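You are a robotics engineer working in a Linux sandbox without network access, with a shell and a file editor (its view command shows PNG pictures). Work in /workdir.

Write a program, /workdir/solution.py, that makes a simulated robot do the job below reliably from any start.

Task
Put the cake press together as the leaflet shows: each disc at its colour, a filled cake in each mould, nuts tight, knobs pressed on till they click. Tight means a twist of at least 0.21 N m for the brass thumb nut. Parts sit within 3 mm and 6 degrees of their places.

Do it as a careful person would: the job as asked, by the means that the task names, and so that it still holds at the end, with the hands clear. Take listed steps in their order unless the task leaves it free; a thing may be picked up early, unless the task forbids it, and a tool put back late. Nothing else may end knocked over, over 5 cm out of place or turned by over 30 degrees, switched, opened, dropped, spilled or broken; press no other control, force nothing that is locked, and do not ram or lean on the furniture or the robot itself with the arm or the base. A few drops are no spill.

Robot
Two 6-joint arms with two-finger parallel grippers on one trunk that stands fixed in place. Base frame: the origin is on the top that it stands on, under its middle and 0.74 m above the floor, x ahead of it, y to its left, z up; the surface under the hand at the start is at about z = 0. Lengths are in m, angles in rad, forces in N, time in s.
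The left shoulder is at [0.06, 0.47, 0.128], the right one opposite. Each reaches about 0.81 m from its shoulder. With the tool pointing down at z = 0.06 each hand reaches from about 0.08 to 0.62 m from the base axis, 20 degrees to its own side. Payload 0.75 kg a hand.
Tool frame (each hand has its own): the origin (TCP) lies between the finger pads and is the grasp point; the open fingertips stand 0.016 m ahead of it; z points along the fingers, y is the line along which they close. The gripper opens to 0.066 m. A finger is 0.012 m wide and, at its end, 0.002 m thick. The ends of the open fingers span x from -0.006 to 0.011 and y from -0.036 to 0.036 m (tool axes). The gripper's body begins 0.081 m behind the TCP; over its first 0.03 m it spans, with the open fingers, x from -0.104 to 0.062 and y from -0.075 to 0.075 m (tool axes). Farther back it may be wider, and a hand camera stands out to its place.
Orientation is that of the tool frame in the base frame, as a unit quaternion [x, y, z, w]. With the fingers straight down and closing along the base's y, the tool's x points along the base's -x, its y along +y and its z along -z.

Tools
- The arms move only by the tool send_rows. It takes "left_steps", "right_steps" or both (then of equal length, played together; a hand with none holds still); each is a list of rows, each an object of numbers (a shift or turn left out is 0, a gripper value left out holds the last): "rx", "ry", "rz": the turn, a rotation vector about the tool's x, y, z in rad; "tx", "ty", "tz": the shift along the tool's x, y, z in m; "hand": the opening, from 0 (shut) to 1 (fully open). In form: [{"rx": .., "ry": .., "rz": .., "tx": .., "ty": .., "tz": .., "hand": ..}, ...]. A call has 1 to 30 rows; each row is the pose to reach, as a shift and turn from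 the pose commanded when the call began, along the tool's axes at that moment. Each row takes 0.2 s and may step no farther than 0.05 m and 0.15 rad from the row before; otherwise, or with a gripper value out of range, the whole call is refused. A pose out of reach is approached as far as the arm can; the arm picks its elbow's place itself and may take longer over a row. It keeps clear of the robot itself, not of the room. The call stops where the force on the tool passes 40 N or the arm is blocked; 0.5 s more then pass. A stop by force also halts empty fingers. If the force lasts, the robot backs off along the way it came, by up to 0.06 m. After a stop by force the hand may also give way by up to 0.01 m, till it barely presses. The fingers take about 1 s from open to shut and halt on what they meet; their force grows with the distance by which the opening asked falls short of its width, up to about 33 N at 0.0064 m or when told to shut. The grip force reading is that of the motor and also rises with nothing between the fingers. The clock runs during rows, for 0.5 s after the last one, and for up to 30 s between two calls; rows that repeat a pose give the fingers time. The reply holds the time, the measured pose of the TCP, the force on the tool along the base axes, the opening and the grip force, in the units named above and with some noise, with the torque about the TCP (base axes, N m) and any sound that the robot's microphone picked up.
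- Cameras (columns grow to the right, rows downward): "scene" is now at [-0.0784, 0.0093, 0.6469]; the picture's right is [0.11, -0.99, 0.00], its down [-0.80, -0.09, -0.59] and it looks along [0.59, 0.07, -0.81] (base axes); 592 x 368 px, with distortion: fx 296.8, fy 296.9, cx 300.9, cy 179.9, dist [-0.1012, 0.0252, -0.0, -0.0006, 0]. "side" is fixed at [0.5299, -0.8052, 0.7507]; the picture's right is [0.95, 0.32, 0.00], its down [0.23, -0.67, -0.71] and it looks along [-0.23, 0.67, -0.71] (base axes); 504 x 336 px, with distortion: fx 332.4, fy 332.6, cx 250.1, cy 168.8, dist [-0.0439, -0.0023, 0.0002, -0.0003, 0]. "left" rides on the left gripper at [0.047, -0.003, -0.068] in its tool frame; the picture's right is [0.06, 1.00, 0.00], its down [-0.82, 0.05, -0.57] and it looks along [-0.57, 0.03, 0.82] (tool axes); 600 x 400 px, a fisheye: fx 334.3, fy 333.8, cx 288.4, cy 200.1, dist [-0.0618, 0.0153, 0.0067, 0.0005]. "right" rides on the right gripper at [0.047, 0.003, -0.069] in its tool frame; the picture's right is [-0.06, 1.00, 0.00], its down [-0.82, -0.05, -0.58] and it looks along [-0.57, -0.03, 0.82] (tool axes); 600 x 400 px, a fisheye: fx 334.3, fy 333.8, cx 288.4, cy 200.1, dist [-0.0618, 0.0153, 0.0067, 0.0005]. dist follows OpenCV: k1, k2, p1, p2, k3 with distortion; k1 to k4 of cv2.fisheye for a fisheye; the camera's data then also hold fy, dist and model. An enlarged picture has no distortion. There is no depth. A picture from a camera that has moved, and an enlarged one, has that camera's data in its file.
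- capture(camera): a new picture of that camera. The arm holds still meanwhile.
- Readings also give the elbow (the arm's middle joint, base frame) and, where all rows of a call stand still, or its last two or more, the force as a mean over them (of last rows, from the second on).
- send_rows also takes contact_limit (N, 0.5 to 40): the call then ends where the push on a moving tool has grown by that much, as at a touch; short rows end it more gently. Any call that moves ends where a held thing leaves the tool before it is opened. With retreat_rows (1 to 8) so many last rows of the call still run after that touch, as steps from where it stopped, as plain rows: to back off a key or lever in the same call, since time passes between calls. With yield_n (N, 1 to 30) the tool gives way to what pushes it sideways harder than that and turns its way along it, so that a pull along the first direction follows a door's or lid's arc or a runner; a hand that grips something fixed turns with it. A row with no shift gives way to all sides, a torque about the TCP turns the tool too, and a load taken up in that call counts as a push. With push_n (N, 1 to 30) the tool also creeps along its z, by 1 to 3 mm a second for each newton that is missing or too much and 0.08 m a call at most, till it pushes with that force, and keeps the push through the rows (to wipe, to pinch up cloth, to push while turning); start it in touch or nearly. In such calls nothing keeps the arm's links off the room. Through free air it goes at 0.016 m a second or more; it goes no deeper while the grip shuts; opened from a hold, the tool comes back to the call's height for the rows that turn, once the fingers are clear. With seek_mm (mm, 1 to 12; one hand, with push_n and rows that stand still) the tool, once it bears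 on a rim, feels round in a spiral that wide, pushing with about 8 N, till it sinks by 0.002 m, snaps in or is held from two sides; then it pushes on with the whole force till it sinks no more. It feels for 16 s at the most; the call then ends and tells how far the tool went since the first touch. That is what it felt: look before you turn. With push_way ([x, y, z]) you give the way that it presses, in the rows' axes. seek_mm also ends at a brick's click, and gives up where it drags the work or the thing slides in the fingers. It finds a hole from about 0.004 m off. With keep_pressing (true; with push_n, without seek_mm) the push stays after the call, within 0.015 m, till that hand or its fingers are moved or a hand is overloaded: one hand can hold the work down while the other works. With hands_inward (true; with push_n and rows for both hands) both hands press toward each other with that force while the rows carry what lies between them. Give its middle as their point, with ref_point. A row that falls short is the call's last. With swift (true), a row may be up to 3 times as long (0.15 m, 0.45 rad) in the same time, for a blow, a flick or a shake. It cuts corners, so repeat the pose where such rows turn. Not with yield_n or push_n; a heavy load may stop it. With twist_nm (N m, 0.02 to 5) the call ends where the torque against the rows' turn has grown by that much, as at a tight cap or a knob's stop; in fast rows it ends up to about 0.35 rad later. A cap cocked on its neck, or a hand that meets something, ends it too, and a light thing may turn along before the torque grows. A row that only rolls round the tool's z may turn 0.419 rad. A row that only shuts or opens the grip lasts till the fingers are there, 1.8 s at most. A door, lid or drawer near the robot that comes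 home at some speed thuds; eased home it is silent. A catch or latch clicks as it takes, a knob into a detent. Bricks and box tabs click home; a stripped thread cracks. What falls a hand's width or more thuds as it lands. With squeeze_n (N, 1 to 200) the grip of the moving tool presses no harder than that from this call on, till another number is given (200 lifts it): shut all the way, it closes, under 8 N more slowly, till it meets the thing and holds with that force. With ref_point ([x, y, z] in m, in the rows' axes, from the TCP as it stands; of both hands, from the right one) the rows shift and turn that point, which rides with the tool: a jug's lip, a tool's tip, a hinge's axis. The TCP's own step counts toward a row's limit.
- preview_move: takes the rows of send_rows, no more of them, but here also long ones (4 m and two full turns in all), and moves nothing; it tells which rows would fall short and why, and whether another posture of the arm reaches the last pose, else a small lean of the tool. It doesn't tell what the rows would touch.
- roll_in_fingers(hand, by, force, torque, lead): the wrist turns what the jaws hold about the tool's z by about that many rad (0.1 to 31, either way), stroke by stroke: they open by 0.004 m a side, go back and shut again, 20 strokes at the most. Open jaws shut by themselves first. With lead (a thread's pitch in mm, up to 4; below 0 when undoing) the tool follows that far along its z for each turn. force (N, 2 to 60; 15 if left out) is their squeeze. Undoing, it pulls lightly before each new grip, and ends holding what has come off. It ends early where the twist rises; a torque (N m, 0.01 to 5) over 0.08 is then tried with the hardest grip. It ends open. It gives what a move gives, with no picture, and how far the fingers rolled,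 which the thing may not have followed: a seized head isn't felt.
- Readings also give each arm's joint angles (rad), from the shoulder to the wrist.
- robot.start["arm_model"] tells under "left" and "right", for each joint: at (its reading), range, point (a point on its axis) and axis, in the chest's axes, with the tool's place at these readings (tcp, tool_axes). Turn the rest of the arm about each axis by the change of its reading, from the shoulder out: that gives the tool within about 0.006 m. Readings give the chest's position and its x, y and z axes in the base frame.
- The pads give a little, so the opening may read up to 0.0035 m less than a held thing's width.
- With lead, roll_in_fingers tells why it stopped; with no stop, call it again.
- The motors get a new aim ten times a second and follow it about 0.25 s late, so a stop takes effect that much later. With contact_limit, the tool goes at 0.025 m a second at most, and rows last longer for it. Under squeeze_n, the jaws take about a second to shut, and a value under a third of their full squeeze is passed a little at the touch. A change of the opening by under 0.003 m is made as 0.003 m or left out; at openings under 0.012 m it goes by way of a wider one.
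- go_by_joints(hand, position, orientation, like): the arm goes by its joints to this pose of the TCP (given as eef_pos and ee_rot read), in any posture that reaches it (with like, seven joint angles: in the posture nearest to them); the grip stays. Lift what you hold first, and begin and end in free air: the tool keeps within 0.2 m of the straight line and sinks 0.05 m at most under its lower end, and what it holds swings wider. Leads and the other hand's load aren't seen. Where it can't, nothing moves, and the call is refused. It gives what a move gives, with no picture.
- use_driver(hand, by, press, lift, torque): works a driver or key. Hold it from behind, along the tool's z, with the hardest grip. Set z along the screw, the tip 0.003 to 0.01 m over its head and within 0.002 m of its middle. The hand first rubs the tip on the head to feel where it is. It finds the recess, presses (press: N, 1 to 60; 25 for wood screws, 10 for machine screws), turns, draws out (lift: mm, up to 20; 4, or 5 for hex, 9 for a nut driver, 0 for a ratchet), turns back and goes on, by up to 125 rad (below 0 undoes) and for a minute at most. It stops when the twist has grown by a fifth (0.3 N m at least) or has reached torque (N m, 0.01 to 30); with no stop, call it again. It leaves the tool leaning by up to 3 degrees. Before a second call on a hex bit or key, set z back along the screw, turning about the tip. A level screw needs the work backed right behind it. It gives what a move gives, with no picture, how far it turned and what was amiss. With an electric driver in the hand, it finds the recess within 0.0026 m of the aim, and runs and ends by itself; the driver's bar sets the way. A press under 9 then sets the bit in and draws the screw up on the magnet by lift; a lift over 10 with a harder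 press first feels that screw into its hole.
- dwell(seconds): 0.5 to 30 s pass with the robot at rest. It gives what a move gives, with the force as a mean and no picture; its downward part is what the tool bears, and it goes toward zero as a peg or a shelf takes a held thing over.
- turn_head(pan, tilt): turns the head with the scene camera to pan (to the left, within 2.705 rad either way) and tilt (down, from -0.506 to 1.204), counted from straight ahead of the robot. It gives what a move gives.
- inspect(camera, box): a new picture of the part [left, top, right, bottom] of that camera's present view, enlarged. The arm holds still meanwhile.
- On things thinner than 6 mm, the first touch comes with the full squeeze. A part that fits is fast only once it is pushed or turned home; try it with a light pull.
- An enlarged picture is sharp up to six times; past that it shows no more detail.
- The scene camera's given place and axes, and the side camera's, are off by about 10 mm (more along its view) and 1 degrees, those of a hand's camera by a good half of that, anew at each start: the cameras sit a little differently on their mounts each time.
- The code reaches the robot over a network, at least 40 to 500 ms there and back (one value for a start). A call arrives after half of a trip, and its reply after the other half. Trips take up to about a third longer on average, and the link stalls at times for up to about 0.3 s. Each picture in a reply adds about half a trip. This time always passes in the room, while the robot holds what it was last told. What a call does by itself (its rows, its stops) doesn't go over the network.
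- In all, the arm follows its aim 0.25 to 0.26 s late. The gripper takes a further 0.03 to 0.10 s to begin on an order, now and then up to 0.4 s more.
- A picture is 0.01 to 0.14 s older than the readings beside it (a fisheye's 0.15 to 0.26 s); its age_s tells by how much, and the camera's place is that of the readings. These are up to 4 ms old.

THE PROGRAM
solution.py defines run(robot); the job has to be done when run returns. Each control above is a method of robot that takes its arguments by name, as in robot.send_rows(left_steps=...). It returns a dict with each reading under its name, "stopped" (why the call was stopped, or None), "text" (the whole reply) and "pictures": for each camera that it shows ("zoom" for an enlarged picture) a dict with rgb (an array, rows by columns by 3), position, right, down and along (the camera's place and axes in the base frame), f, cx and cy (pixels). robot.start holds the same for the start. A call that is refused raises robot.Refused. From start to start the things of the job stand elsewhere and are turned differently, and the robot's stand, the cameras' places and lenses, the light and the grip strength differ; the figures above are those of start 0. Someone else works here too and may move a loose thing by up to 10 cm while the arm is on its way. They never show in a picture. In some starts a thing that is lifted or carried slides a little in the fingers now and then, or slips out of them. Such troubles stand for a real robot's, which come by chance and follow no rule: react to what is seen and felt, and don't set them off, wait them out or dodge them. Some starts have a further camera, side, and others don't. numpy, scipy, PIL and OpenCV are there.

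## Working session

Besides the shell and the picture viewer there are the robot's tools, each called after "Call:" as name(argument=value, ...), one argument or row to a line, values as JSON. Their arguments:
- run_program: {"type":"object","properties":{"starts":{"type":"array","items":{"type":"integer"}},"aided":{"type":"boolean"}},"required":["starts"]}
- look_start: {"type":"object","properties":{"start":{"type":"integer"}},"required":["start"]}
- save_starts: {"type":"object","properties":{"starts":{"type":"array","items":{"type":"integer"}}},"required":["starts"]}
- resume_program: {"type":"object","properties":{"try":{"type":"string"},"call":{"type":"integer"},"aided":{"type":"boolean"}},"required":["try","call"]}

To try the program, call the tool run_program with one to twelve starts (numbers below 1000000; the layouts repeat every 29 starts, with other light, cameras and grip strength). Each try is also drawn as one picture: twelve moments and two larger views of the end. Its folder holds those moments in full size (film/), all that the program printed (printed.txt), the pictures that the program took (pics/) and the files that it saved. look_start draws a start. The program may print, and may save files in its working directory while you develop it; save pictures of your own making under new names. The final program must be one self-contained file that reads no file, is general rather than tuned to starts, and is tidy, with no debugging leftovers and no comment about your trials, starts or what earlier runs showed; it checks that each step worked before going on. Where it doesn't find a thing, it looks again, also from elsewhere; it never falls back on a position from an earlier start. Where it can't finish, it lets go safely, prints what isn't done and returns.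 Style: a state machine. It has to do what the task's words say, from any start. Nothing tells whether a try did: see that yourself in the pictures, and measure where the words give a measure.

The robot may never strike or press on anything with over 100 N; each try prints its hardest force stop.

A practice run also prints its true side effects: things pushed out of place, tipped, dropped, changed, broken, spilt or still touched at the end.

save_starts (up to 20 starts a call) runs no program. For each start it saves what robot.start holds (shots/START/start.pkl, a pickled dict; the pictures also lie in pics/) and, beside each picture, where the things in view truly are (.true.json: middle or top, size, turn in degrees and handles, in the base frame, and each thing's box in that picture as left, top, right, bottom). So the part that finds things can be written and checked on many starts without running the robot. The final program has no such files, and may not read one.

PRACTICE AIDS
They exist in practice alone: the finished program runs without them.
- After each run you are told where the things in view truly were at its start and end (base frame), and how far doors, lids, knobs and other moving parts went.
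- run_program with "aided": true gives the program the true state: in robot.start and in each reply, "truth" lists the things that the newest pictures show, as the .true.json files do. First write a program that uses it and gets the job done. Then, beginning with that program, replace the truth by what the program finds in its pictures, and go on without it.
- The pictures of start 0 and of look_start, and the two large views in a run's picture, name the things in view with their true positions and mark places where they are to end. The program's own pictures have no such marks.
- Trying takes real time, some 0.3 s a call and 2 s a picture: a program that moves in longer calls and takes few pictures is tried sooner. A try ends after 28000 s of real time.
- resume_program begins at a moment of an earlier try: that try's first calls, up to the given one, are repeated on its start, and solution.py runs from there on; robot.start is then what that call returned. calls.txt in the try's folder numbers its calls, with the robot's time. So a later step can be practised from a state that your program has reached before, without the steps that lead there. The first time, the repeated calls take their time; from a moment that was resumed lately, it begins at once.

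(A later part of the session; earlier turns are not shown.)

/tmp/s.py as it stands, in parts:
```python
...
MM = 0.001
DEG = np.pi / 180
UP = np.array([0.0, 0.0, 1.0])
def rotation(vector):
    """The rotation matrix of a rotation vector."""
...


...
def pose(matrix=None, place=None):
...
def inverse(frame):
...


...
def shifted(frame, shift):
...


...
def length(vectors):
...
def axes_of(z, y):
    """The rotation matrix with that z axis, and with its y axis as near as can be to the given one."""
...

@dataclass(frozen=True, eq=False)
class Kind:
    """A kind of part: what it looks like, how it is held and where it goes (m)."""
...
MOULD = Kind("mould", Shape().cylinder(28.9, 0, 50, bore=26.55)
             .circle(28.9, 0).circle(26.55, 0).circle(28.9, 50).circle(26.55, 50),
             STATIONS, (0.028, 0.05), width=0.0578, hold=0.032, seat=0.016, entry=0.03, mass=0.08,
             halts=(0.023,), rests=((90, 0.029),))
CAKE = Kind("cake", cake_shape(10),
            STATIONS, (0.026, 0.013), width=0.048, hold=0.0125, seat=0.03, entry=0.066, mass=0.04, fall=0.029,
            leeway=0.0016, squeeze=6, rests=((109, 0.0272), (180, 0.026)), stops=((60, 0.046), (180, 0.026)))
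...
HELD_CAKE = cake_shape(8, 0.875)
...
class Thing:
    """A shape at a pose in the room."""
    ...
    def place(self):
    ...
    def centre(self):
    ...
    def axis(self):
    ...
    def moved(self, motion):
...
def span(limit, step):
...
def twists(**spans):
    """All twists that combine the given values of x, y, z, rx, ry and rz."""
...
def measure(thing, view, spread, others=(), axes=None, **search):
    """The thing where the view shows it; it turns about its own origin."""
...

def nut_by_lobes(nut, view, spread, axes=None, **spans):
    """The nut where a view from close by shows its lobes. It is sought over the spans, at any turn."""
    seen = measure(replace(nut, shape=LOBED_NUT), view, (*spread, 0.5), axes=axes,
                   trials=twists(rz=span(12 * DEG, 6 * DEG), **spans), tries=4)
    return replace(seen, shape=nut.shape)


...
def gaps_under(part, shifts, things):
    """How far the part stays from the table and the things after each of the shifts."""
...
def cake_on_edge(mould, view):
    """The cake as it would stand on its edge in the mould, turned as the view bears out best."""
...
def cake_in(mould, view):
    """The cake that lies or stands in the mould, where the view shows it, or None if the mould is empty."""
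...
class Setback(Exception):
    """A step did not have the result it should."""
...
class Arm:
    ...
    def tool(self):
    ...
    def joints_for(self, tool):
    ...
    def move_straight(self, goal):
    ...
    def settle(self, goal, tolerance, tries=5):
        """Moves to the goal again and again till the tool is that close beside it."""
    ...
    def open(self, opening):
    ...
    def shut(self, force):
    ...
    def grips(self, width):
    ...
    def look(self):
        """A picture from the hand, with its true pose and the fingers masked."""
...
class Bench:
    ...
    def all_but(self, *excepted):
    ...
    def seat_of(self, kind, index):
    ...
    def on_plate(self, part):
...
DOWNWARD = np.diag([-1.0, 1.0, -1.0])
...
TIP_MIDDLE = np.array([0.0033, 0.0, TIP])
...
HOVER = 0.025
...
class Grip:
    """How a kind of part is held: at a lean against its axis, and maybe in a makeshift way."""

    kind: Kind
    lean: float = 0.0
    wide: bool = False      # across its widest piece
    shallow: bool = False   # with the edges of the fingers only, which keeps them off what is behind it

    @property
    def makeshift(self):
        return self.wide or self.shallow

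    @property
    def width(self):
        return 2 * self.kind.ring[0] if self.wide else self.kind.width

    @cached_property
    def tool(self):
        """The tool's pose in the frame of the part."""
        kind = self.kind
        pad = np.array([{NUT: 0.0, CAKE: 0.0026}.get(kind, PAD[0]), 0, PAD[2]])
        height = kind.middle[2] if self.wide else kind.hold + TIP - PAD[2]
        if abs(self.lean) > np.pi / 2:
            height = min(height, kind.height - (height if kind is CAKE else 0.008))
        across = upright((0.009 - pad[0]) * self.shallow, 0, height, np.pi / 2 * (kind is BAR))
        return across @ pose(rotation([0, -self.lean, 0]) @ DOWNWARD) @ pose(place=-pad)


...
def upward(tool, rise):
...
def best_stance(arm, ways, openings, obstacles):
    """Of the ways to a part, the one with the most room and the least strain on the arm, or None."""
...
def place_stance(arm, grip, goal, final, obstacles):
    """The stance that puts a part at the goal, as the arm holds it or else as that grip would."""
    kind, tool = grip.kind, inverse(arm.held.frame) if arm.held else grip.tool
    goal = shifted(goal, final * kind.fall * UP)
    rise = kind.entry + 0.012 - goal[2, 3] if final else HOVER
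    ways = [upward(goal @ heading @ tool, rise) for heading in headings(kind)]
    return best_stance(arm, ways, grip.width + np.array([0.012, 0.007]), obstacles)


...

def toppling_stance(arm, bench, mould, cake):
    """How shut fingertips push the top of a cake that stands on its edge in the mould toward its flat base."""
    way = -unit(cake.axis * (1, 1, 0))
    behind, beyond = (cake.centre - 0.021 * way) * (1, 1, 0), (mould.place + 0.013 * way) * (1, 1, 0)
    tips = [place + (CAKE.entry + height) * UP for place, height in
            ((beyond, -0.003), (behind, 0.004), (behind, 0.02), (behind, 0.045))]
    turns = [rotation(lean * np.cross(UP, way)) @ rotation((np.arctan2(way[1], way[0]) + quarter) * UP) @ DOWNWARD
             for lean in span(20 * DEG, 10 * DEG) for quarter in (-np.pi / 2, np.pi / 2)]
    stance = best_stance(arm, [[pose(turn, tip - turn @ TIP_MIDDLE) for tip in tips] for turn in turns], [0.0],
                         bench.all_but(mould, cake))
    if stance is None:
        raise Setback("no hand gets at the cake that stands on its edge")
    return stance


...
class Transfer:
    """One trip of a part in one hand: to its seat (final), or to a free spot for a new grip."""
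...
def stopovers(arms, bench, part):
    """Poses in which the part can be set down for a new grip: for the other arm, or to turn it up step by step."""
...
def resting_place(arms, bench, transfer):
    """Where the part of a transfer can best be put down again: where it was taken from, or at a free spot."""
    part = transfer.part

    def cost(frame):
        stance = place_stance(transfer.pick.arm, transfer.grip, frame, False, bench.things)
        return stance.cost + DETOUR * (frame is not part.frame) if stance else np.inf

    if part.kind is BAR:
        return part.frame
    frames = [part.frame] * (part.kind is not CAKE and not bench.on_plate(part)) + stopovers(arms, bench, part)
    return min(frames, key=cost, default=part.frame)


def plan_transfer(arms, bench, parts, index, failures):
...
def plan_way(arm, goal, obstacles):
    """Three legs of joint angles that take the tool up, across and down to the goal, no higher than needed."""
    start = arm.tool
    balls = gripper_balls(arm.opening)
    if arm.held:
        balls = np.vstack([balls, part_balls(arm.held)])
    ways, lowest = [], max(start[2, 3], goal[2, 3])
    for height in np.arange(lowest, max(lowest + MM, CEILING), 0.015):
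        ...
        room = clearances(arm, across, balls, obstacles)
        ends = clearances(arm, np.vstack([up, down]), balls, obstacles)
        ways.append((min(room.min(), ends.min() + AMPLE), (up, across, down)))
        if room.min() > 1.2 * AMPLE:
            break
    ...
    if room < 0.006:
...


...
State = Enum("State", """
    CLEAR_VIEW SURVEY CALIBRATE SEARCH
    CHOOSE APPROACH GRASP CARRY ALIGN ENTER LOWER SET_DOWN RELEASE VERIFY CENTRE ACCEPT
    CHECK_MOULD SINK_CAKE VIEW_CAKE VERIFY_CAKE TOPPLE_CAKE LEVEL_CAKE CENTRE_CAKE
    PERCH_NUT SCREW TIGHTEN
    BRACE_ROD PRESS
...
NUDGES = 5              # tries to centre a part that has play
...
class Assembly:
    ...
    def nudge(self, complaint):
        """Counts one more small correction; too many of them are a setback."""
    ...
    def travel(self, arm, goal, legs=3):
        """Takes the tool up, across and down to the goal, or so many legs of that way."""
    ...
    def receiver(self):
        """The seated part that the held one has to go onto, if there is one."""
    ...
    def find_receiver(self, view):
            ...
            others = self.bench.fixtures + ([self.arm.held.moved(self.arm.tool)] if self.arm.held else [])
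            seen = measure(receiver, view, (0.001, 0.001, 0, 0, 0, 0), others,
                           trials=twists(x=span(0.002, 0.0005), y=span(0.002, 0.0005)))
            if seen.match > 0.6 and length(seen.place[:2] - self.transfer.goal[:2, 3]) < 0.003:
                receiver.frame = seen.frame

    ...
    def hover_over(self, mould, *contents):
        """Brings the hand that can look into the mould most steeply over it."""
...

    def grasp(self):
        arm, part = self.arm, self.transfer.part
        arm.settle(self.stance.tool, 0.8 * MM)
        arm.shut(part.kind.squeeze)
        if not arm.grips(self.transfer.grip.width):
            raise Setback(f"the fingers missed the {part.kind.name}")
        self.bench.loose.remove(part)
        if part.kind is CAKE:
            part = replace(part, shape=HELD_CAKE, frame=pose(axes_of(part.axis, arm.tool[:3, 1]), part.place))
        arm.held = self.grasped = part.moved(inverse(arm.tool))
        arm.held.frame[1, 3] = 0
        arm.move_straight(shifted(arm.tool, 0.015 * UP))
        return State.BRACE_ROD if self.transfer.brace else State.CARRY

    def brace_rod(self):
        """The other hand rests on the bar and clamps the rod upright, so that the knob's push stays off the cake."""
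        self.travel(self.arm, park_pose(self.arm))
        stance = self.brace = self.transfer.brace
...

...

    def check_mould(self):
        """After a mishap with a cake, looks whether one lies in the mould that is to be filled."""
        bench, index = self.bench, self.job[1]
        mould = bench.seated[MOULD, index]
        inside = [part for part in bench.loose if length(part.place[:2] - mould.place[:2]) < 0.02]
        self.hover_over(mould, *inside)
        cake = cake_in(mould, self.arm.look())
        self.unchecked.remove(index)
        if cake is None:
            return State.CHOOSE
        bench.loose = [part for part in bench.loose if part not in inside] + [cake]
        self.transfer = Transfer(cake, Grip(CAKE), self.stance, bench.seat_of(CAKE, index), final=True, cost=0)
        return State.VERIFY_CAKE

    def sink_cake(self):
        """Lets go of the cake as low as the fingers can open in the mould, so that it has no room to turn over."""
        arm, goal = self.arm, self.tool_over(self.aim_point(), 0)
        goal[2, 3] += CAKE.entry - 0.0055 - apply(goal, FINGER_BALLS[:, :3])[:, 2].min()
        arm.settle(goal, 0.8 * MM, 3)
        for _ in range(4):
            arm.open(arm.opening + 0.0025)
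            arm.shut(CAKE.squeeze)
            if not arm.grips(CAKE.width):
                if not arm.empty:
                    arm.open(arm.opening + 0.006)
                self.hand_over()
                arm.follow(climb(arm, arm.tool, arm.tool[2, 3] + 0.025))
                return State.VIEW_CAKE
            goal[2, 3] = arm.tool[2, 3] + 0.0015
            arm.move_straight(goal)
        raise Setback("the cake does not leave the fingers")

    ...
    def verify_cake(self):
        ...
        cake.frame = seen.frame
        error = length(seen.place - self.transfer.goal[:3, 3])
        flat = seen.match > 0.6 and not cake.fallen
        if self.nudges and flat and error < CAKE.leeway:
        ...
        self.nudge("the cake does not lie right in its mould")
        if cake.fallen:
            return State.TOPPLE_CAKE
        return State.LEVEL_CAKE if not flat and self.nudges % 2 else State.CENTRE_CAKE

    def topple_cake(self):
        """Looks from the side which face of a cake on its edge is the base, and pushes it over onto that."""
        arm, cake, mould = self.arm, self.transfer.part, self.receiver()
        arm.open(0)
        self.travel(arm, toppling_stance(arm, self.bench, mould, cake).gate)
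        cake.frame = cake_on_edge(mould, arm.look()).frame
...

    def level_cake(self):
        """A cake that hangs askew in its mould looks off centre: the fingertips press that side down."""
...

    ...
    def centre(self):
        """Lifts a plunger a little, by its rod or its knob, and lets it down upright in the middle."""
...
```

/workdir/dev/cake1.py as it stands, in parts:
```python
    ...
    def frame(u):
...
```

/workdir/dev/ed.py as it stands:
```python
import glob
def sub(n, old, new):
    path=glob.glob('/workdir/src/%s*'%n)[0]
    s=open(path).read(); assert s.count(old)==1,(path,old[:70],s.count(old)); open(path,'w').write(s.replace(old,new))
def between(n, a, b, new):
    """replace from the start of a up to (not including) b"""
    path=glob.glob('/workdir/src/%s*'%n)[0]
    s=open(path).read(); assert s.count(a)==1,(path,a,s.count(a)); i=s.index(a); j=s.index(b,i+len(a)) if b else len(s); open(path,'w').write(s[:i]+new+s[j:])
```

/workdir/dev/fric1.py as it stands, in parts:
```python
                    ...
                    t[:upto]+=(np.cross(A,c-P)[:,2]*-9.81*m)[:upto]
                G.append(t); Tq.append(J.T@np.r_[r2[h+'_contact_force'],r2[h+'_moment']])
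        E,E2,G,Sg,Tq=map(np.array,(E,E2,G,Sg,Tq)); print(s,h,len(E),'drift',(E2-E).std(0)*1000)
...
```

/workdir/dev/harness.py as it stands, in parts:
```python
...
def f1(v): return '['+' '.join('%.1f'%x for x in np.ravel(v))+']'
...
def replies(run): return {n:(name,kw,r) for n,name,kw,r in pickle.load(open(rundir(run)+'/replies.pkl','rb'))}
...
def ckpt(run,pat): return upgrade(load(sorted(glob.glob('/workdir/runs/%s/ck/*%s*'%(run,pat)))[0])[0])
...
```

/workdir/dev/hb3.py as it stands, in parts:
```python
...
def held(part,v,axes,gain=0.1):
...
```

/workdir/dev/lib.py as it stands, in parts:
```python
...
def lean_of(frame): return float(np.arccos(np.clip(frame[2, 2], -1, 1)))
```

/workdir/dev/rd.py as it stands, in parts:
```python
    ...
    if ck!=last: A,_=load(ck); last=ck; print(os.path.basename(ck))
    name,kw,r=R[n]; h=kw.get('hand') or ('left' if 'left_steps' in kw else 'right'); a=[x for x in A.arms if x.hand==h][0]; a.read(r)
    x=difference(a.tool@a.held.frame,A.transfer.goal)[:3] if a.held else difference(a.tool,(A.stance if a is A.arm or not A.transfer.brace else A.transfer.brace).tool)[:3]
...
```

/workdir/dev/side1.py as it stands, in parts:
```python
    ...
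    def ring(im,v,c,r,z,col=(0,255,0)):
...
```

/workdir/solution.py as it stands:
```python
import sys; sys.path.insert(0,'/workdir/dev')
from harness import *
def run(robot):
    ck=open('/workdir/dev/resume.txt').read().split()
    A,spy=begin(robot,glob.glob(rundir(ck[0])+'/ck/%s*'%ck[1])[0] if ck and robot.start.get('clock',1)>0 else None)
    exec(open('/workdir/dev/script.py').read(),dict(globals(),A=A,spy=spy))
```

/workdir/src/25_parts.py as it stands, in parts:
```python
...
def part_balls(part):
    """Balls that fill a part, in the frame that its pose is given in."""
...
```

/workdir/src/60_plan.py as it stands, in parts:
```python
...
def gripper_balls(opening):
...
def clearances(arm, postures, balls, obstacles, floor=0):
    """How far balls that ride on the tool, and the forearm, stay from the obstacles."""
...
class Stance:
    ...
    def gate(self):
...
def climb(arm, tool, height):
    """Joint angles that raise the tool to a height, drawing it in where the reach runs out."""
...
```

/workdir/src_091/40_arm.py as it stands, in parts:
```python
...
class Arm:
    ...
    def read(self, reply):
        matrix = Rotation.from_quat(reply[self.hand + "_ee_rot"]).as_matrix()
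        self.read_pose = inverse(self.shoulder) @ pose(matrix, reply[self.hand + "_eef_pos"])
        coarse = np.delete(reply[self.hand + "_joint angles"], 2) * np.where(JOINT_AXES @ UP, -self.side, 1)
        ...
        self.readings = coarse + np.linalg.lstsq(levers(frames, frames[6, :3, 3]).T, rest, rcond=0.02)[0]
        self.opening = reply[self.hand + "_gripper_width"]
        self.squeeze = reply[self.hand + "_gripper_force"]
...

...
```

```bash
cd /workdir/dev; grep -v "ov.*cake_on_edge" ../runs/093_start209/log.txt | cut -c1-170 | head -40; cat > ct.py <<'E'
"""ct.py RUN from to: truth of cake, mould, disc near a station per call"""
from harness import *
R=replies(sys.argv[1]); near=np.array([float(sys.argv[4]),float(sys.argv[5]),.04])
for n in range(int(sys.argv[2]),int(sys.argv[3])):
    if n not in R: continue
    name,kw,r=R[n]; h='left' if 'left_steps' in kw else 'right'; rows=kw.get(h+'_steps',[])
    T=r.get('truth'); T=T['things'] if isinstance(T,dict) else T or []; s=''
    for k in('cake','mould','disc'):
        c=sorted([t for t in T if k in t['name']],key=lambda t:length(np.array(t['centre'])-near))
        if c and length(np.array(c[0]['centre'])-near)<.07: s+=' | %s %s t%d'%(k[0],','.join('%.0f'%x for x in (np.array(c[0]['centre'])-near*(1,1,0))*1e3),c[0]['tilt'])
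    if h+'_eef_pos' in r: print(n,name[:4],len(rows),h[0],','.join('%.0f'%x for x in (np.array(r[h+'_eef_pos'])-near*(1,1,0))*1e3),'w %.0f'%(r[h+'_gripper_width']*1000),f1(r[h+'_contact_force']),s,r['stopped'] or '')
    else: print(n,name)
E
python ct.py 093 470 500 .3 -.035
```

```text
    ov1 find_receiver mould m=0.81 [1.3 0.3 -0.0 -0.0 -0.0 0.0]
    ov2 cake_in cake m=0.52 [4.5 4.7 0.0 -0.0 0.0 -0.0]
  VERIFY_CAKE #469 t=0 cpu=0.6 part-goal [-1.7 -4.6 24.2] tilt 97.2 TRUE [4.6 6.9 10.0] tilt 96
  TOPPLE_CAKE #470 t=1038 cpu=0.7 
  VIEW_CAKE #481 t=1047 cpu=0.7 
    ov39 find_receiver mould m=0.06 [-0.6 0.9 0.0 -0.0 -0.0 -0.0]
    ov40 cake_in cake m=0.04 [-1.2 0.2 -0.0 -0.0 -0.0 -0.0]
!! Setback in VERIFY_CAKE: there is no cake in the mould
  VERIFY_CAKE #484 t=1047 cpu=0.6 part-goal [-3.4 -4.7 24.0] tilt 97.4 TRUE [-8.4 -23.1 12.0] tilt 88
  RECOVER #485 t=1050 cpu=0.0 
  SURVEY #487 t=1062 cpu=5.5 
  CALIBRATE #499 t=1062 cpu=0.0 
  SEARCH #499 t=1062 cpu=0.0 
CHOOSE #499 t=1062 cpu=0.0 
    ov59 cake_in cake m=0.01 [-0.8 0.4 -0.0 -0.0 -0.0 0.0]
  CHECK_MOULD #499 t=1085 cpu=1.3 
CHOOSE #504 t=1085 cpu=1.4 cake 1 right final from [391.6 -441.6 4.0] lean 10 cost 1.2
    ov78 find_part cake m=0.85 [-0.3 -0.3 -0.0 -0.0 0.0 -0.0]
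    ov79 shows_dome cake m=0.86 [0.0 0.0 -0.1 -0.0 0.0 -0.0]
    ov80 find_part cake m=0.85 [0.1 -0.1 0.1 -0.0 -0.0 -0.0]
    ov81 shows_dome cake m=0.80 [-0.1 -0.0 0.5 -0.0 -0.0 -0.0]
  APPROACH #504 t=1099 cpu=0.5 
  GRASP #510 t=1111 cpu=0.1 w=40.7 part-goal [93.0 -407.5 -10.0]
    ov82 part_in_fingers cake m=0.74 [-0.1 0.0 0.0 0.0 0.0 0.0]
    ov83 part_in_fingers cake m=0.58 [0.0 0.0 0.0 0.0 0.0 0.0]
    ov84 part_in_fingers cake m=0.73 [-0.1 0.0 -0.0 0.0 0.0 0.0]
  CARRY #515 t=1128 cpu=0.8 w=40.7 part-goal [-1.4 1.0 48.5]
    ov85 part_in_fingers cake m=0.76 [-0.2 0.0 0.0 0.0 0.0 0.0]
    ov86 find_receiver mould m=0.06 [-0.3 0.2 -0.0 -0.0 -0.0 -0.0]
    ov87 part_in_fingers cake m=0.53 [-0.4 0.0 0.0 0.0 0.0 0.0]
    ov88 find_receiver mould m=0.06 [0.1 0.2 0.0 -0.0 0.0 -0.0]
  ALIGN #524 t=1136 cpu=0.2 w=40.7 part-goal [1.4 2.2 40.4]
  SINK_CAKE #530 t=1152 cpu=0.1 
  VIEW_CAKE #537 t=1160 cpu=0.8 
    ov89 find_receiver mould m=0.06 [-0.1 0.6 0.0 -0.0 -0.0 -0.0]
    ov90 cake_in cake m=0.09 [1.1 1.0 0.0 -0.0 0.0 0.0]
!! Setback in VERIFY_CAKE: there is no cake in the mould
  VERIFY_CAKE #540 t=1160 cpu=0.4 part-goal [-0.1 3.3 23.3] tilt 0.7 TRUE [22.6 -12.1 13.0] tilt 91
  RECOVER #541 t=1163 cpu=0.0 
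  SURVEY #543 t=1174 cpu=4.4 
470 capture
471 send 2 r 2,3,134 w 0 [-4.4 -8.1 -4.9]  | c 4,7,53 t96 | m 1,1,41 t0 | d 0,1,23 t0 
472 go_b 0 r 2,3,134 w 0 [-1.7 -1.6 -2.9]  | c 4,7,53 t96 | m 1,1,41 t0 | d 0,1,23 t0 
473 send 23 r 16,26,128 w 0 [-5.9 -12.7 -4.9]  | c 4,7,53 t96 | m 1,1,41 t0 | d 0,1,23 t0 
474 capture
475 go_b 0 r 16,26,130 w 0 [-1.9 -4.4 -3.4]  | c 4,7,53 t96 | m 1,1,41 t0 | d 0,1,23 t0 
476 send 4 r 14,26,126 w 0 [3.8 6.4 0.9]  | c 4,7,53 t96 | m 1,1,41 t0 | d 0,1,23 t0 
477 send 9 r 14,25,88 w 0 [-4.4 -10.9 -3.8]  | c 4,7,53 t96 | m 1,1,41 t0 | d 0,1,23 t0 
478 send 4 r 14,26,89 w 0 [2.4 5.7 2.6]  | c 4,7,53 t96 | m 1,1,41 t0 | d 0,1,23 t0 
479 send 4 r 14,26,87 w 0 [-0.9 -2.2 -2.6]  | c 4,7,53 t96 | m 1,1,41 t0 | d 0,1,23 t0 
480 send 13 r -0,-9,81 w 0 [3.2 6.0 2.8]  | c -9,-23,55 t88 | m -8,-18,49 t18 | d -5,-11,28 t10 
481 send 8 r 0,-9,113 w 0 [-0.4 -1.1 -2.1]  | c -9,-23,55 t88 | m -7,-18,48 t17 | d -5,-11,28 t10 
482 send 2 r 1,-9,113 w 66 [3.1 4.6 1.0]  | c -9,-23,55 t88 | m -7,-18,48 t17 | d -5,-11,28 t10 
483 go_b 0 r 1,-9,113 w 66 [1.3 2.0 0.2]  | c -9,-23,55 t88 | m -7,-18,48 t17 | d -5,-11,28 t10 
484 send 23 r 3,5,132 w 66 [2.8 5.6 1.2]  | c -9,-23,55 t88 | m -7,-18,48 t17 | d -5,-11,28 t10 
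485 capture
486 go_b 0 r 3,5,133 w 66 [3.0 5.3 -0.1]  | c -9,-23,55 t88 | m -7,-18,48 t17 | d -5,-11,28 t10 
487 send 2 r 3,5,133 w 66 [1.4 4.2 0.6]  | c -9,-23,55 t88 | m -7,-18,48 t17 | d -5,-11,28 t10 
488 go_b 0 r 3,5,133 w 66 [1.7 4.9 -1.8]  | c -9,-23,55 t88 | m -7,-18,48 t17 | d -5,-11,28 t10 
489 send 22 r 70,-150,317 w 66 [-2.6 -2.4 -4.8]  | c -9,-23,55 t88 | m -7,-18,48 t17 | d -5,-11,28 t10 
490 send 22 r -20,-469,289 w 66 [2.0 0.7 1.9]  | c -9,-23,55 t88 | m -7,-18,48 t17 | d -5,-11,28 t10 
491 inspect
492 inspect
493 inspect
494 inspect
495 inspect
496 inspect
497 inspect
498 inspect
499 inspect
```

```bash
cd /workdir/dev
python - <<'E'
from ed import *
between('60','def toppling_stance(','@dataclass\nclass Transfer:','''def pinch_stance(arm, bench, mould, cake):
    """How the fingertips reach into the mould for the faces of a cake that stands on its edge."""
    heading = np.arctan2(cake.axis[1], cake.axis[0])
    tips = np.r_[mould.place[:2], CAKE.entry - 0.004]
    turns = [rotation((heading + quarter) * UP) @ rotation([0, lean, 0]) @ DOWNWARD
             for quarter in (-np.pi / 2, np.pi / 2) for lean in span(20 * DEG, 10 * DEG)]
    ways = [upward(pose(turn, tips - turn @ TIP_MIDDLE), 2 * HOVER) for turn in turns]
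    stance = best_stance(arm, ways, [0.042], bench.all_but(mould, cake))
    if stance is None:
        raise Setback("the hand does not get at the cake in the mould")
    return stance


''')
sub('60','''    shallow: bool = False   # with the edges of the fingers only, which keeps them off what is behind it
''','''    shallow: bool = False   # with the edges of the fingers only, which keeps them off what is behind it
    flat: bool = False      # by its two faces, as it happens to stand
''')
sub('60','''        return 2 * self.kind.ring[0] if self.wide else self.kind.width
''','''        if self.flat:
            return self.kind.height
        return 2 * self.kind.ring[0] if self.wide else self.kind.width
''')
sub('35','''def nut_by_lobes(''','''def in_place(part, view, others):
    """A seated part where the view shows it, within its play."""
    return measure(part, view, (0.001, 0.001, 0, 0, 0, 0), others,
                   trials=twists(x=span(0.002, 0.0005), y=span(0.002, 0.0005)))


def nut_by_lobes(''')
sub('70','''            seen = measure(receiver, view, (0.001, 0.001, 0, 0, 0, 0), others,
                           trials=twists(x=span(0.002, 0.0005), y=span(0.002, 0.0005)))
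''','''            seen = in_place(receiver, view, others)
''')
sub('70','CHECK_MOULD SINK_CAKE VIEW_CAKE VERIFY_CAKE TOPPLE_CAKE LEVEL_CAKE','CHECK_MOULD LIFT_CAKE SINK_CAKE VIEW_CAKE VERIFY_CAKE LEVEL_CAKE')
between('70','    def grasp(self):','    def brace_rod(','''    def grasp(self):
        arm, part, grip = self.arm, self.transfer.part, self.transfer.grip
        arm.settle(self.stance.tool, 0.8 * MM)
        arm.shut(part.kind.squeeze)
        if not arm.grips(grip.width):
            raise Setback(f"the fingers missed the {part.kind.name}")
        self.bench.loose.remove(part)
        if part.kind is CAKE and not grip.flat:
            part = replace(part, shape=HELD_CAKE, frame=pose(axes_of(part.axis, arm.tool[:3, 1]), part.place))
        arm.held = self.grasped = part.moved(inverse(arm.tool))
        arm.held.frame[1, 3] -= arm.held.centre[1] if grip.flat else arm.held.place[1]
        if grip.flat:
            self.transfer.goal = resting_place(self.arms, self.bench, self.transfer)
        arm.move_straight(shifted(arm.tool, 0.015 * UP))
        return State.BRACE_ROD if self.transfer.brace else State.CARRY

''')
between('70','    def check_mould(self):','    def sink_cake(','''    def check_mould(self):
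        """After a mishap with a cake, looks whether one is in the mould that is to be filled."""
        bench, index = self.bench, self.job[1]
        mould = bench.seated[MOULD, index]
        inside = [part for part in bench.loose if length(part.centre[:2] - mould.place[:2]) < 0.02]
        self.hover_over(mould, *inside)
        view = self.arm.look()
        if in_place(mould, view, bench.fixtures).match < 0.3:
            raise Setback("the mould is not seen in its place")
        cake = cake_in(mould, view)
        self.unchecked.remove(index)
        self.nudges = 0
        if cake is None:
            return State.CHOOSE
        bench.loose = [part for part in bench.loose if part not in inside] + [cake]
        self.transfer = Transfer(cake, Grip(CAKE), self.stance, bench.seat_of(CAKE, index), final=True, cost=0)
        return State.LIFT_CAKE if cake.fallen else State.VERIFY_CAKE

    def lift_cake(self):
        """Reaches for the faces of a cake that stands on its edge in the mould, to turn it over on the table."""
        arm, cake, mould = self.arm, self.transfer.part, self.receiver()
        for _ in range(2):
            self.stance = pinch_stance(arm, self.bench, mould, cake)
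            arm.open(self.stance.opening)
            self.travel(arm, self.stance.gate)
            cake.frame = cake_on_edge(mould, arm.look()).frame
        arm.settle(self.stance.way[1], 0.8 * MM)
        self.transfer = replace(self.transfer, grip=Grip(CAKE, flat=True), pick=self.stance, final=False)
        return State.GRASP

''')
between('70','''        error = length(seen.place - self.transfer.goal[:3, 3])
        flat =''','    def level_cake(','''        if cake.fallen:
            raise Setback("the cake stands on its edge in the mould")
        error = length(seen.place - self.transfer.goal[:3, 3])
        if self.nudges and seen.match > 0.6 and error < (CAKE.leeway if self.nudges < NUDGES else 0.003):
            return State.ACCEPT
        self.nudge("the cake does not lie right in its mould")
        return State.LEVEL_CAKE if seen.match <= 0.6 and self.nudges % 2 else State.CENTRE_CAKE

''')
E
python build.py /tmp/s.py; python - <<'E'
from harness import *
A=ckpt('092_start209','0469_VERIFY_CAKE')
A.bench.loose=[p for p in A.bench.loose if length(p.place[:2]-A.bench.seated[MOULD,1].place[:2])>.02]
for idx in range(3):
  mould=A.bench.seated[MOULD,idx]
  for arm in A.arms:
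    out=[]
    for h in range(0,180,30):
        ax=rotation(h*DEG*UP)@rotation([97*DEG,0,0]); c=np.r_[mould.place[:2],.0525]
        cake=Thing(CAKE.shape,pose(ax,c-ax@CAKE.middle),CAKE)
        try:
            s=pinch_stance(arm,A.bench,mould,cake); arm.held=cake.moved(inverse(s.tool))
            g=resting_place(A.arms,A.bench,Transfer(cake,Grip(CAKE,flat=True),s,None,False,0))
            p=place_stance(arm,Grip(CAKE,flat=True),g,False,A.bench.things); arm.held=None
            out.append('%.1f/%.0f>%s t%.0f %.1f'%(s.cost,180-lean_of(s.tool)/DEG,np.int32(g[:2,3]*1e3),lean_of(g)/DEG,p.cost if p else -1))
        except Setback: out.append('--')
    print(idx,arm.hand,' | '.join(out))
E
```

```text
2602 lines
0 left 5.6/20>[269 344] t60 4.0 | 1.0/10>[  40 -168] t60 4.1 | 0.3/0>[269 344] t60 4.1 | 0.1/0>[269 344] t60 4.1 | 0.0/0>[269 344] t60 4.1 | 0.8/10>[  40 -168] t60 4.1
0 right 6.2/20>[  40 -168] t60 4.0 | 1.4/10>[  40 -168] t60 4.1 | 0.7/10>[  40 -168] t60 4.1 | 1.0/10>[  40 -168] t60 4.1 | 1.9/20>[  40 -168] t60 4.0 | --
1 left 1.6/10>[  40 -168] t60 4.1 | 3.4/0>[269 344] t60 4.1 | 1.2/10>[269 344] t60 4.1 | 0.8/10>[269 344] t60 4.1 | 0.6/10>[269 344] t60 4.1 | 0.8/10>[269 344] t60 4.1
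1 right 0.3/0>[  40 -168] t60 4.1 | 0.1/0>[  40 -168] t60 4.1 | 0.0/0>[  40 -168] t60 4.1 | 0.1/0>[  40 -168] t60 4.1 | 0.3/0>[  40 -168] t60 4.1 | 0.4/0>[  40 -168] t60 4.1
2 left -- | -- | -- | 5.8/20>[269 344] t60 4.0 | 4.5/20>[269 344] t60 4.0 | --
2 right 5.8/20>[  40 -168] t60 4.1 | 0.7/10>[  40 -168] t60 4.1 | 0.0/0>[  40 -168] t60 4.1 | 0.1/0>[  40 -168] t60 4.1 | 0.3/0>[  40 -168] t60 4.1 | 1.1/10>[  40 -168] t60 4.1
```

```bash
cd /workdir/dev; echo "092_start209 0469_VERIFY" > resume.txt; cat > script.py <<'E'
A.unchecked={0,1,2}; A.state=State.CHECK_MOULD
go(A,spy,lambda A: (CAKE,1) in A.bench.seated or A.setbacks[A.job]>=6 or spy.n>650)
E
```

```text
(no output)
```

Call:
resume_program(
  try="092_start209",
  call=469,
  aided=true,
)

```text
start 209: the program ran to its end; ended at 1070 s after 35 calls; force stops 0; side effects: press cake is still touched; picture: runs/094_start209/film.png
truly, at the start (base frame, m): red pattern disc middle [0.384, 0.263, 0.007], turned -73.0 degrees; tall ring mould middle [0.257, 0.416, 0.025], turned -167.0 degrees; filled cake middle [0.245, -0.415, 0.017], turned -100.0 degrees; plunger middle [0.285, -0.272, 0.057], turned -168.0 degrees; yellow pattern disc middle [0.445, 0.042, 0.007], turned 171.0 degrees; tall ring mould middle [0.385, 0.349, 0.025], turned -94.0 degrees; filled cake middle [0.319, -0.429, 0.017], turned -30.0 degrees; plunger middle [0.397, -0.247, 0.057], turned -56.0 degrees; green pattern disc middle [0.259, 0.267, 0.007], turned 93.0 degrees; tall ring mould middle [0.392, 0.451, 0.025], turned 168.0 degrees; filled cake middle [0.393, -0.442, 0.017], turned 40.0 degrees; plunger middle [0.536, -0.334, 0.057], turned -53.0 degrees; guide bar middle [0.139, -0.041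, 0.006], turned 101.0 degrees; black knob middle [0.233, 0.198, 0.014], turned 57.0 degrees; black knob middle [0.06, 0.154, 0.014], turned 13.0 degrees; black knob middle [0.141, 0.246, 0.014], turned -7.0 degrees
truly, at the end (base frame, m): tall ring mould middle [0.3, -0.118, 0.041], turned 136.0 degrees; filled cake middle [0.301, -0.036, 0.068], turned -16.0 degrees; plunger middle [0.285, -0.272, 0.057], turned -168.0 degrees; yellow pattern disc middle [0.3, -0.034, 0.023], turned 161.0 degrees; tall ring mould middle [0.3, 0.047, 0.041], turned -134.0 degrees; filled cake middle [0.299, 0.048, 0.043], turned 180.0 degrees; plunger middle [0.397, -0.247, 0.057], turned -56.0 degrees; green pattern disc middle [0.3, -0.118, 0.023], turned 44.0 degrees; tall ring mould middle [0.301, -0.034, 0.041], turned -43.0 degrees; filled cake middle [0.393, -0.442, 0.017], turned 40.0 degrees; plunger middle [0.536, -0.334, 0.057], turned -53.0 degrees; guide bar middle [0.139, -0.041, 0.006], turned 101.0 degrees; black knob middle [0.233, 0.198, 0.014], turned 57.0 degrees; black knob middle [0.06, 0.154, 0.014], turned 13.0 degrees; black knob middle [0.141, 0.246, 0.014], turned -7.0 degrees; brass thumb nut middle [0.208, -0.236, 0.009], turned -75.0 degrees
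Setback in CARRY: no clear way for the right arm
Setback in CARRY: no clear way for the right arm
Setback in CARRY: no clear way for the right arm
Setback in CARRY: no clear way for the right arm
Setback in CARRY: no clear way for the right arm
```

```bash
cd /workdir/dev; grep -v "ov.*cake_on_edge" ../runs/094_start209/log.txt | cut -c1-170 | head -24; python ct.py 094 475 492 .3 -.035; python - <<'E'
from harness import *
A=ckpt('094_start209','CARRY'); arm=A.arm; T=A.transfer
print(T.goal.round(3)); st=place_stance(arm,T.grip,T.goal,False,A.bench.things); print(st.gate.round(3), np.degrees(arm.joints_for(st.gate)),np.degrees(arm.joints))
obst=A.bench.things+[Thing(GRIPPER,A.arms[0].tool)]
balls=np.vstack([gripper_balls(arm.opening),part_balls(arm.held)])
for height in (.1,.15,.2,.25,.3,.35,.39):
    up,down=climb(arm,arm.tool,height),climb(arm,st.gate,height)[::-1]
    across=np.linspace(up[-1],down[0],40)
    print(height,*['%.1f'%(clearances(arm,w,balls,obst).min()*1e3) for w in (up,across,down)],[(i,'%.0f'%(clearances(arm,np.vstack([across,down]),balls,[o]).min()*1e3)) for i,o in enumerate(obst) if clearances(arm,np.vstack([across,down]),balls,[o]).min()<.006])
print([(i,o.kind.name if o.kind else '',o.place.round(2)) for i,o in enumerate(obst)][:8])
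E
```

```text
    ov1 in_place mould m=0.86 [0.7 0.3 -0.0 -0.0 0.0 0.0]
    ov2 cake_in cake m=0.22 [-0.2 -3.1 0.0 0.0 -0.0 0.0]
  CHECK_MOULD #469 t=1017 cpu=1.2 
  LIFT_CAKE #473 t=1042 cpu=1.1 
  GRASP #486 t=1052 cpu=0.9 w=22.0 part-goal [255.5 122.9 22.0]
    ov57 part_in_fingers cake m=0.58 [-0.8 0.0 0.0 0.0 0.0 -0.0]
!! Setback in CARRY: no clear way for the right arm
  CARRY #490 t=1053 cpu=1.2 w=22.0 part-goal [256.3 122.4 22.0]
  RECOVER #492 t=1055 cpu=1.0 w=22.0 part-goal [256.3 122.4 22.2]
    ov58 part_in_fingers cake m=0.56 [-0.7 0.0 0.0 0.0 0.0 0.0]
!! Setback in CARRY: no clear way for the right arm
  CARRY #493 t=1058 cpu=1.0 w=22.0 part-goal [256.4 122.3 22.4]
  RECOVER #495 t=1060 cpu=0.0 w=22.0 part-goal [256.5 122.3 22.5]
    ov59 part_in_fingers cake m=0.58 [-0.7 0.0 0.0 0.0 0.0 0.0]
!! Setback in CARRY: no clear way for the right arm
  CARRY #496 t=1061 cpu=1.3 w=22.0 part-goal [256.4 122.2 22.7]
  RECOVER #498 t=1064 cpu=0.8 w=22.0 part-goal [256.5 122.2 22.9]
    ov60 part_in_fingers cake m=0.56 [-0.7 0.0 0.0 0.0 0.0 0.0]
!! Setback in CARRY: no clear way for the right arm
  CARRY #499 t=1066 cpu=1.2 w=22.0 part-goal [256.5 122.2 23.0]
  RECOVER #501 t=1068 cpu=0.0 w=22.0 part-goal [256.5 122.1 23.1]
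    ov61 part_in_fingers cake m=0.58 [-0.7 0.0 0.0 0.0 0.0 0.0]
!! Setback in CARRY: no clear way for the right arm
  CARRY #502 t=1070 cpu=1.1 w=22.0 part-goal [256.5 122.1 23.2]
475 go_b 0 r 3,5,133 w 41 [2.4 5.4 -0.8]  | c 4,7,53 t96 | m 1,1,41 t0 | d 0,1,23 t0 
476 send 23 r 5,2,128 w 41 [2.3 3.6 -0.8]  | c 4,7,53 t96 | m 1,1,41 t0 | d 0,1,23 t0 
477 capture
478 send 2 r 5,2,128 w 41 [1.5 3.2 -0.6]  | c 4,7,53 t96 | m 1,1,41 t0 | d 0,1,23 t0 
479 go_b 0 r 5,2,128 w 41 [2.3 2.9 -1.2]  | c 4,7,53 t96 | m 1,1,41 t0 | d 0,1,23 t0 
480 send 5 r 5,1,130 w 41 [-4.9 -10.2 -5.6]  | c 4,7,53 t96 | m 1,1,41 t0 | d 0,1,23 t0 
481 capture
482 send 9 r 4,1,89 w 41 [-1.9 -5.8 -4.1]  | c 4,7,53 t96 | m 1,1,41 t0 | d 0,1,23 t0 
483 send 4 r 5,1,91 w 41 [-2.3 -4.1 -3.1]  | c 4,7,53 t96 | m 1,1,41 t0 | d 0,1,23 t0 
484 send 4 r 5,1,91 w 41 [0.4 -0.2 -0.8]  | c 4,7,53 t96 | m 1,1,41 t0 | d 0,1,23 t0 
485 send 3 r 5,1,91 w 41 [2.8 4.3 0.5]  | c 4,7,53 t96 | m 1,1,41 t0 | d 0,1,23 t0 
486 send 3 r 5,2,91 w 41 [3.9 7.3 2.0]  | c 4,7,53 t96 | m 1,1,41 t0 | d 0,1,23 t0 
487 send 6 r 4,1,78 w 41 [-4.2 -7.7 -4.6]  | c 3,5,53 t98 | m 1,1,41 t0 | d 0,1,23 t0 
488 send 4 r 5,2,79 w 41 [0.6 0.1 -1.0]  | c 3,5,53 t98 | m 1,1,41 t0 | d 0,1,23 t0 
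489 send 4 r 5,2,80 w 22 [-6.4 -8.1 0.9]  | c 1,-1,53 t98 | m 1,1,41 t0 | d 0,1,23 t0 
490 send 7 r 5,2,94 w 22 [3.5 8.3 0.1]  | c 1,-1,67 t98 | m 1,1,41 t0 | d 0,1,23 t0 
491 capture
[[ 1.    0.    0.    0.04]
 [ 0.    0.5  -0.87 -0.17]
 [ 0.    0.87  0.5   0.05]
 [ 0.    0.    0.    1.  ]]
[[ 1.    0.01 -0.01  0.04]
 [-0.   -0.82 -0.57 -0.17]
 [-0.01  0.57 -0.82  0.1 ]
 [ 0.    0.    0.    1.  ]] [ 92.83  18.44  97.39   2.26  99.19 -87.71] [60.9  31.05 70.78 -0.16 78.16 82.08]
0.1 -23.4 -20.4 27.6 [(1, '-20'), (10, '-18')]
0.15 -23.4 -11.9 27.6 [(1, '-12')]
0.2 -23.4 0.5 27.6 [(1, '1')]
0.25 -23.4 12.0 27.6 []
0.3 -23.4 26.7 27.6 []
0.35 -23.4 32.0 27.6 []
0.39 -23.4 32.0 27.6 []
[(0, '', array([0., 0., 0.])), (1, '', array([-0. ,  0. ,  0.1])), (2, '', array([0., 0., 0.])), (3, '', array([ 0.52,  0.06, -0.  ])), (4, '', array([ 0.32, -0.43,  0.  ])), (5, '', array([ 0.3 , -0.03,  0.  ])), (6, 'disc', array([0.3 , 0.05, 0.02])), (7, 'disc', array([ 0.3 , -0.04,  0.02]))]
```

```bash
cd /workdir/dev; python - <<'E'
from ed import *
sub('60','''    balls = gripper_balls(arm.opening)
    if arm.held:
        balls = np.vstack([balls, part_balls(arm.held)])
''','''    balls = hand = gripper_balls(arm.opening)
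    if arm.held:
        balls = np.vstack([hand, part_balls(arm.held)])
''')
sub('60','''        ends = clearances(arm, np.vstack([up, down]), balls, obstacles)
''','''        ends = np.r_[clearances(arm, up, hand, obstacles), clearances(arm, down, balls, obstacles)]
''')
sub('70','''        if grip.flat:
            self.transfer.goal = resting_place(self.arms, self.bench, self.transfer)
        arm.move_straight(shifted(arm.tool, 0.015 * UP))
''','''        if grip.flat:
            self.transfer.goal = resting_place(self.arms, self.bench, self.transfer)
        arm.move_straight(shifted(arm.tool, (0.04 if grip.flat else 0.015) * UP))
''')
E
python build.py /tmp/s.py
```

```text
2602 lines
```

Call:
resume_program(
  try="092_start209",
  call=469,
  aided=true,
)

```text
start 209: the program ran to its end; ended at 1255 s after 121 calls; force stops 0; side effects: none; picture: runs/095_start209/film.png
truly, at the start (base frame, m): red pattern disc middle [0.384, 0.263, 0.007], turned -73.0 degrees; tall ring mould middle [0.257, 0.416, 0.025], turned -167.0 degrees; filled cake middle [0.245, -0.415, 0.017], turned -100.0 degrees; plunger middle [0.285, -0.272, 0.057], turned -168.0 degrees; yellow pattern disc middle [0.445, 0.042, 0.007], turned 171.0 degrees; tall ring mould middle [0.385, 0.349, 0.025], turned -94.0 degrees; filled cake middle [0.319, -0.429, 0.017], turned -30.0 degrees; plunger middle [0.397, -0.247, 0.057], turned -56.0 degrees; green pattern disc middle [0.259, 0.267, 0.007], turned 93.0 degrees; tall ring mould middle [0.392, 0.451, 0.025], turned 168.0 degrees; filled cake middle [0.393, -0.442, 0.017], turned 40.0 degrees; plunger middle [0.536, -0.334, 0.057], turned -53.0 degrees; guide bar middle [0.139, -0.041, 0.006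], turned 101.0 degrees; black knob middle [0.233, 0.198, 0.014], turned 57.0 degrees; black knob middle [0.06, 0.154, 0.014], turned 13.0 degrees; black knob middle [0.141, 0.246, 0.014], turned -7.0 degrees
truly, at the end (base frame, m): tall ring mould middle [0.3, -0.118, 0.041], turned 136.0 degrees; filled cake middle [0.054, -0.219, 0.013], turned -106.0 degrees; plunger middle [0.285, -0.272, 0.057], turned -168.0 degrees; yellow pattern disc middle [0.3, -0.034, 0.023], turned 163.0 degrees; tall ring mould middle [0.3, 0.047, 0.041], turned -134.0 degrees; filled cake middle [0.299, 0.048, 0.043], turned 180.0 degrees; plunger middle [0.397, -0.247, 0.057], turned -56.0 degrees; green pattern disc middle [0.3, -0.118, 0.023], turned 44.0 degrees; tall ring mould middle [0.3, -0.034, 0.041], turned -42.0 degrees; filled cake middle [0.3, -0.035, 0.043], turned 95.0 degrees; plunger middle [0.536, -0.334, 0.057], turned -53.0 degrees; guide bar middle [0.139, -0.041, 0.006], turned 101.0 degrees; black knob middle [0.233, 0.198, 0.014], turned 57.0 degrees; black knob middle [0.06, 0.154, 0.014], turned 13.0 degrees; black knob middle [0.141, 0.246, 0.014], turned -7.0 degrees; brass thumb nut middle [0.208, -0.236, 0.009], turned -75.0 degrees
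Setback in VERIFY: the cake is not where it was put
```

```bash
cd /workdir/dev; grep -v "ov.*cake_on_edge" ../runs/095_start209/log.txt | cut -c1-170 | head -70; python ct.py 095 505 520 .04 -.17; python - <<'E'
from harness import *
R=replies('095')
for n in sorted(R):
    if R[n][2].get('heard'): print(n,R[n][2]['heard'])
E
```

```text
    ov1 in_place mould m=0.81 [0.7 0.2 -0.0 -0.0 0.0 0.0]
    ov2 cake_in cake m=0.31 [-2.1 -0.9 -0.0 0.0 -0.0 0.0]
  CHECK_MOULD #469 t=1018 cpu=1.3 
  LIFT_CAKE #473 t=1037 cpu=1.1 
  GRASP #483 t=1046 cpu=0.9 w=22.0 part-goal [254.8 121.3 49.2]
    ov57 part_in_fingers cake m=0.58 [-0.8 0.0 0.0 0.0 0.0 0.0]
    ov58 part_in_fingers cake m=0.54 [-0.6 0.0 0.0 0.0 -0.0 0.0]
    ov59 part_in_fingers cake m=0.44 [-0.6 0.0 0.0 0.0 -0.0 0.0]
  CARRY #486 t=1072 cpu=1.3 w=22.0 part-goal [0.1 -2.1 24.6]
    ov60 part_in_fingers cake m=0.36 [-0.7 0.0 0.0 0.0 -0.0 0.0]
  ALIGN #496 t=1072 cpu=0.1 w=22.0 part-goal [0.1 -2.1 24.6]
  SET_DOWN #497 t=1082 cpu=0.0 
  RELEASE #503 t=1085 cpu=0.0 
    ov61 find_placed cake m=0.10 [-0.4 1.3 0.0 -0.0 0.0 0.3]
    ov62 find_placed cake m=0.03 [0.3 0.3 -0.0 -0.0 0.0 0.3]
    ov63 find_placed cake m=0.05 [0.3 1.1 -0.0 0.0 0.0 0.3]
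!! Setback in VERIFY: the cake is not where it was put
  VERIFY #505 t=1091 cpu=0.4 part-goal [0.3 -1.1 0.0] tilt 60.0 TRUE [14.0 -50.3 -46.0] tilt 180
  RECOVER #510 t=1094 cpu=0.0 
  SURVEY #512 t=1107 cpu=5.6 
  CALIBRATE #524 t=1107 cpu=0.0 
  SEARCH #524 t=1107 cpu=0.0 
CHOOSE #524 t=1107 cpu=0.0 
    ov64 in_place mould m=0.93 [1.0 0.0 -0.0 -0.0 0.0 0.0]
    ov65 cake_in cake m=0.75 [-2.0 -5.1 -0.0 0.0 -0.0 -0.0]
  CHECK_MOULD #524 t=1130 cpu=1.4 
CHOOSE #529 t=1130 cpu=1.1 cake 1 right final from [55.0 -220.8 0.0] lean 10 cost 1.2
    ov84 find_part cake m=0.76 [-3.3 6.6 -0.0 -0.0 -0.0 0.0]
    ov85 shows_dome cake m=0.82 [1.9 -3.7 5.7 -0.0 0.0 0.0]
  APPROACH #529 t=1140 cpu=0.2 
CHOOSE #533 t=1140 cpu=1.4 cake 1 right final from [391.6 -441.6 4.0] lean 10 cost 1.2
    ov86 find_part cake m=0.89 [-0.1 -0.1 -0.0 -0.0 0.0 0.0]
    ov87 shows_dome cake m=0.89 [0.0 0.0 -0.1 -0.0 0.0 0.0]
    ov88 find_part cake m=0.83 [-0.1 -0.2 0.1 -0.0 -0.0 0.0]
    ov89 shows_dome cake m=0.79 [-0.1 -0.0 0.3 -0.0 -0.0 -0.0]
  APPROACH #533 t=1158 cpu=0.9 
  GRASP #540 t=1166 cpu=0.0 w=41.0 part-goal [92.4 -407.7 -11.4]
    ov90 part_in_fingers cake m=0.70 [-0.0 0.0 0.0 0.0 0.0 0.0]
    ov91 part_in_fingers cake m=0.56 [0.2 0.0 0.0 0.0 0.0 0.0]
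    ov92 part_in_fingers cake m=0.69 [0.2 0.0 0.0 0.0 0.0 0.0]
  CARRY #543 t=1183 cpu=0.7 w=41.0 part-goal [-0.8 -1.0 44.7]
    ov93 part_in_fingers cake m=0.79 [0.3 0.0 0.0 0.0 0.0 0.0]
    ov94 in_place mould m=0.91 [1.0 -0.5 0.0 0.0 -0.0 0.0]
    ov95 part_in_fingers cake m=0.73 [0.3 0.0 0.0 0.0 0.0 0.0]
    ov96 in_place mould m=0.90 [-0.2 0.3 0.0 0.0 -0.0 0.0]
  ALIGN #552 t=1196 cpu=0.3 w=41.0 part-goal [1.2 1.1 38.2]
  SINK_CAKE #561 t=1207 cpu=0.0 
  VIEW_CAKE #565 t=1214 cpu=0.7 
    ov97 in_place mould m=0.88 [0.1 -1.3 -0.0 0.0 0.0 -0.0]
    ov98 cake_in cake m=0.87 [-0.1 -2.2 0.0 0.0 -0.0 0.0]
  VERIFY_CAKE #568 t=1214 cpu=0.6 part-goal [0.8 -2.3 0.0] tilt 0.0 TRUE [1.6 -3.1 0.0] tilt 0
  CENTRE_CAKE #569 t=1250 cpu=0.2 
  VIEW_CAKE #586 t=1255 cpu=0.8 
    ov117 in_place mould m=0.75 [0.4 0.9 -0.0 -0.0 0.0 0.0]
    ov118 cake_in cake m=0.89 [-0.4 -0.4 0.0 0.0 -0.0 0.0]
  VERIFY_CAKE #589 t=1255 cpu=0.6 part-goal [0.0 0.4 0.0] tilt 0.0 TRUE [0.6 -0.1 0.0] tilt 0
  ACCEPT #590 t=1255 cpu=0.0 
505 send 8 r 2,6,100 w 38 [0.6 0.3 -2.1]  | c 14,-49,13 t180 
506 capture
507 send 7 r 2,6,121 w 38 [0.0 6.9 0.2]  | c 14,-49,13 t180 
508 capture
509 send 7 r 3,6,141 w 38 [0.1 3.3 -0.6]  | c 14,-49,13 t180 
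510 capture
511 go_b 0 r 3,6,141 w 38 [-0.1 1.8 -1.6]  | c 14,-49,13 t180 
512 send 2 r 3,6,141 w 38 [0.4 1.6 -2.1]  | c 14,-49,13 t180 
513 go_b 0 r 3,6,142 w 38 [0.6 1.6 -1.2]  | c 14,-49,13 t180 
514 send 27 r 195,-95,296 w 38 [-0.3 0.3 -0.1]  | c 14,-49,13 t180 
515 send 27 r 241,-334,290 w 38 [3.5 0.8 3.5]  | c 14,-49,13 t180 
516 inspect
517 inspect
518 inspect
519 inspect
```

```bash
cd /workdir/dev; python - <<'E'
from ed import *
sub('60','''    return best_stance(arm, ways, grip.width + np.array([0.012, 0.007]), obstacles)
''','''    return best_stance(arm, ways, grip.width + np.array([0.034 if grip.flat else 0.012, 0.007]), obstacles)
''')
sub('60','''    frames = [part.frame] * (part.kind is not CAKE and not bench.on_plate(part)) + stopovers(arms, bench, part)
''','''    frames = [part.frame] * (part.kind is not CAKE and not bench.on_plate(part)) + stopovers(arms, bench, part)
    if transfer.grip.flat:   # it would swing round the lower finger if it were let go over the table
        frames = [shifted(frame, -gaps_under(replace(part, frame=frame), 0 * UP, ())[0] * UP) for frame in frames]
''')
E
python build.py /tmp/s.py; cat > script.py <<'E'
A.unchecked={0,1,2}; A.state=State.CHECK_MOULD
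go(A,spy,lambda A: (CAKE,2) in A.bench.seated or A.setbacks[A.job]>=6 or spy.n>750)
E
```

```text
2604 lines
```

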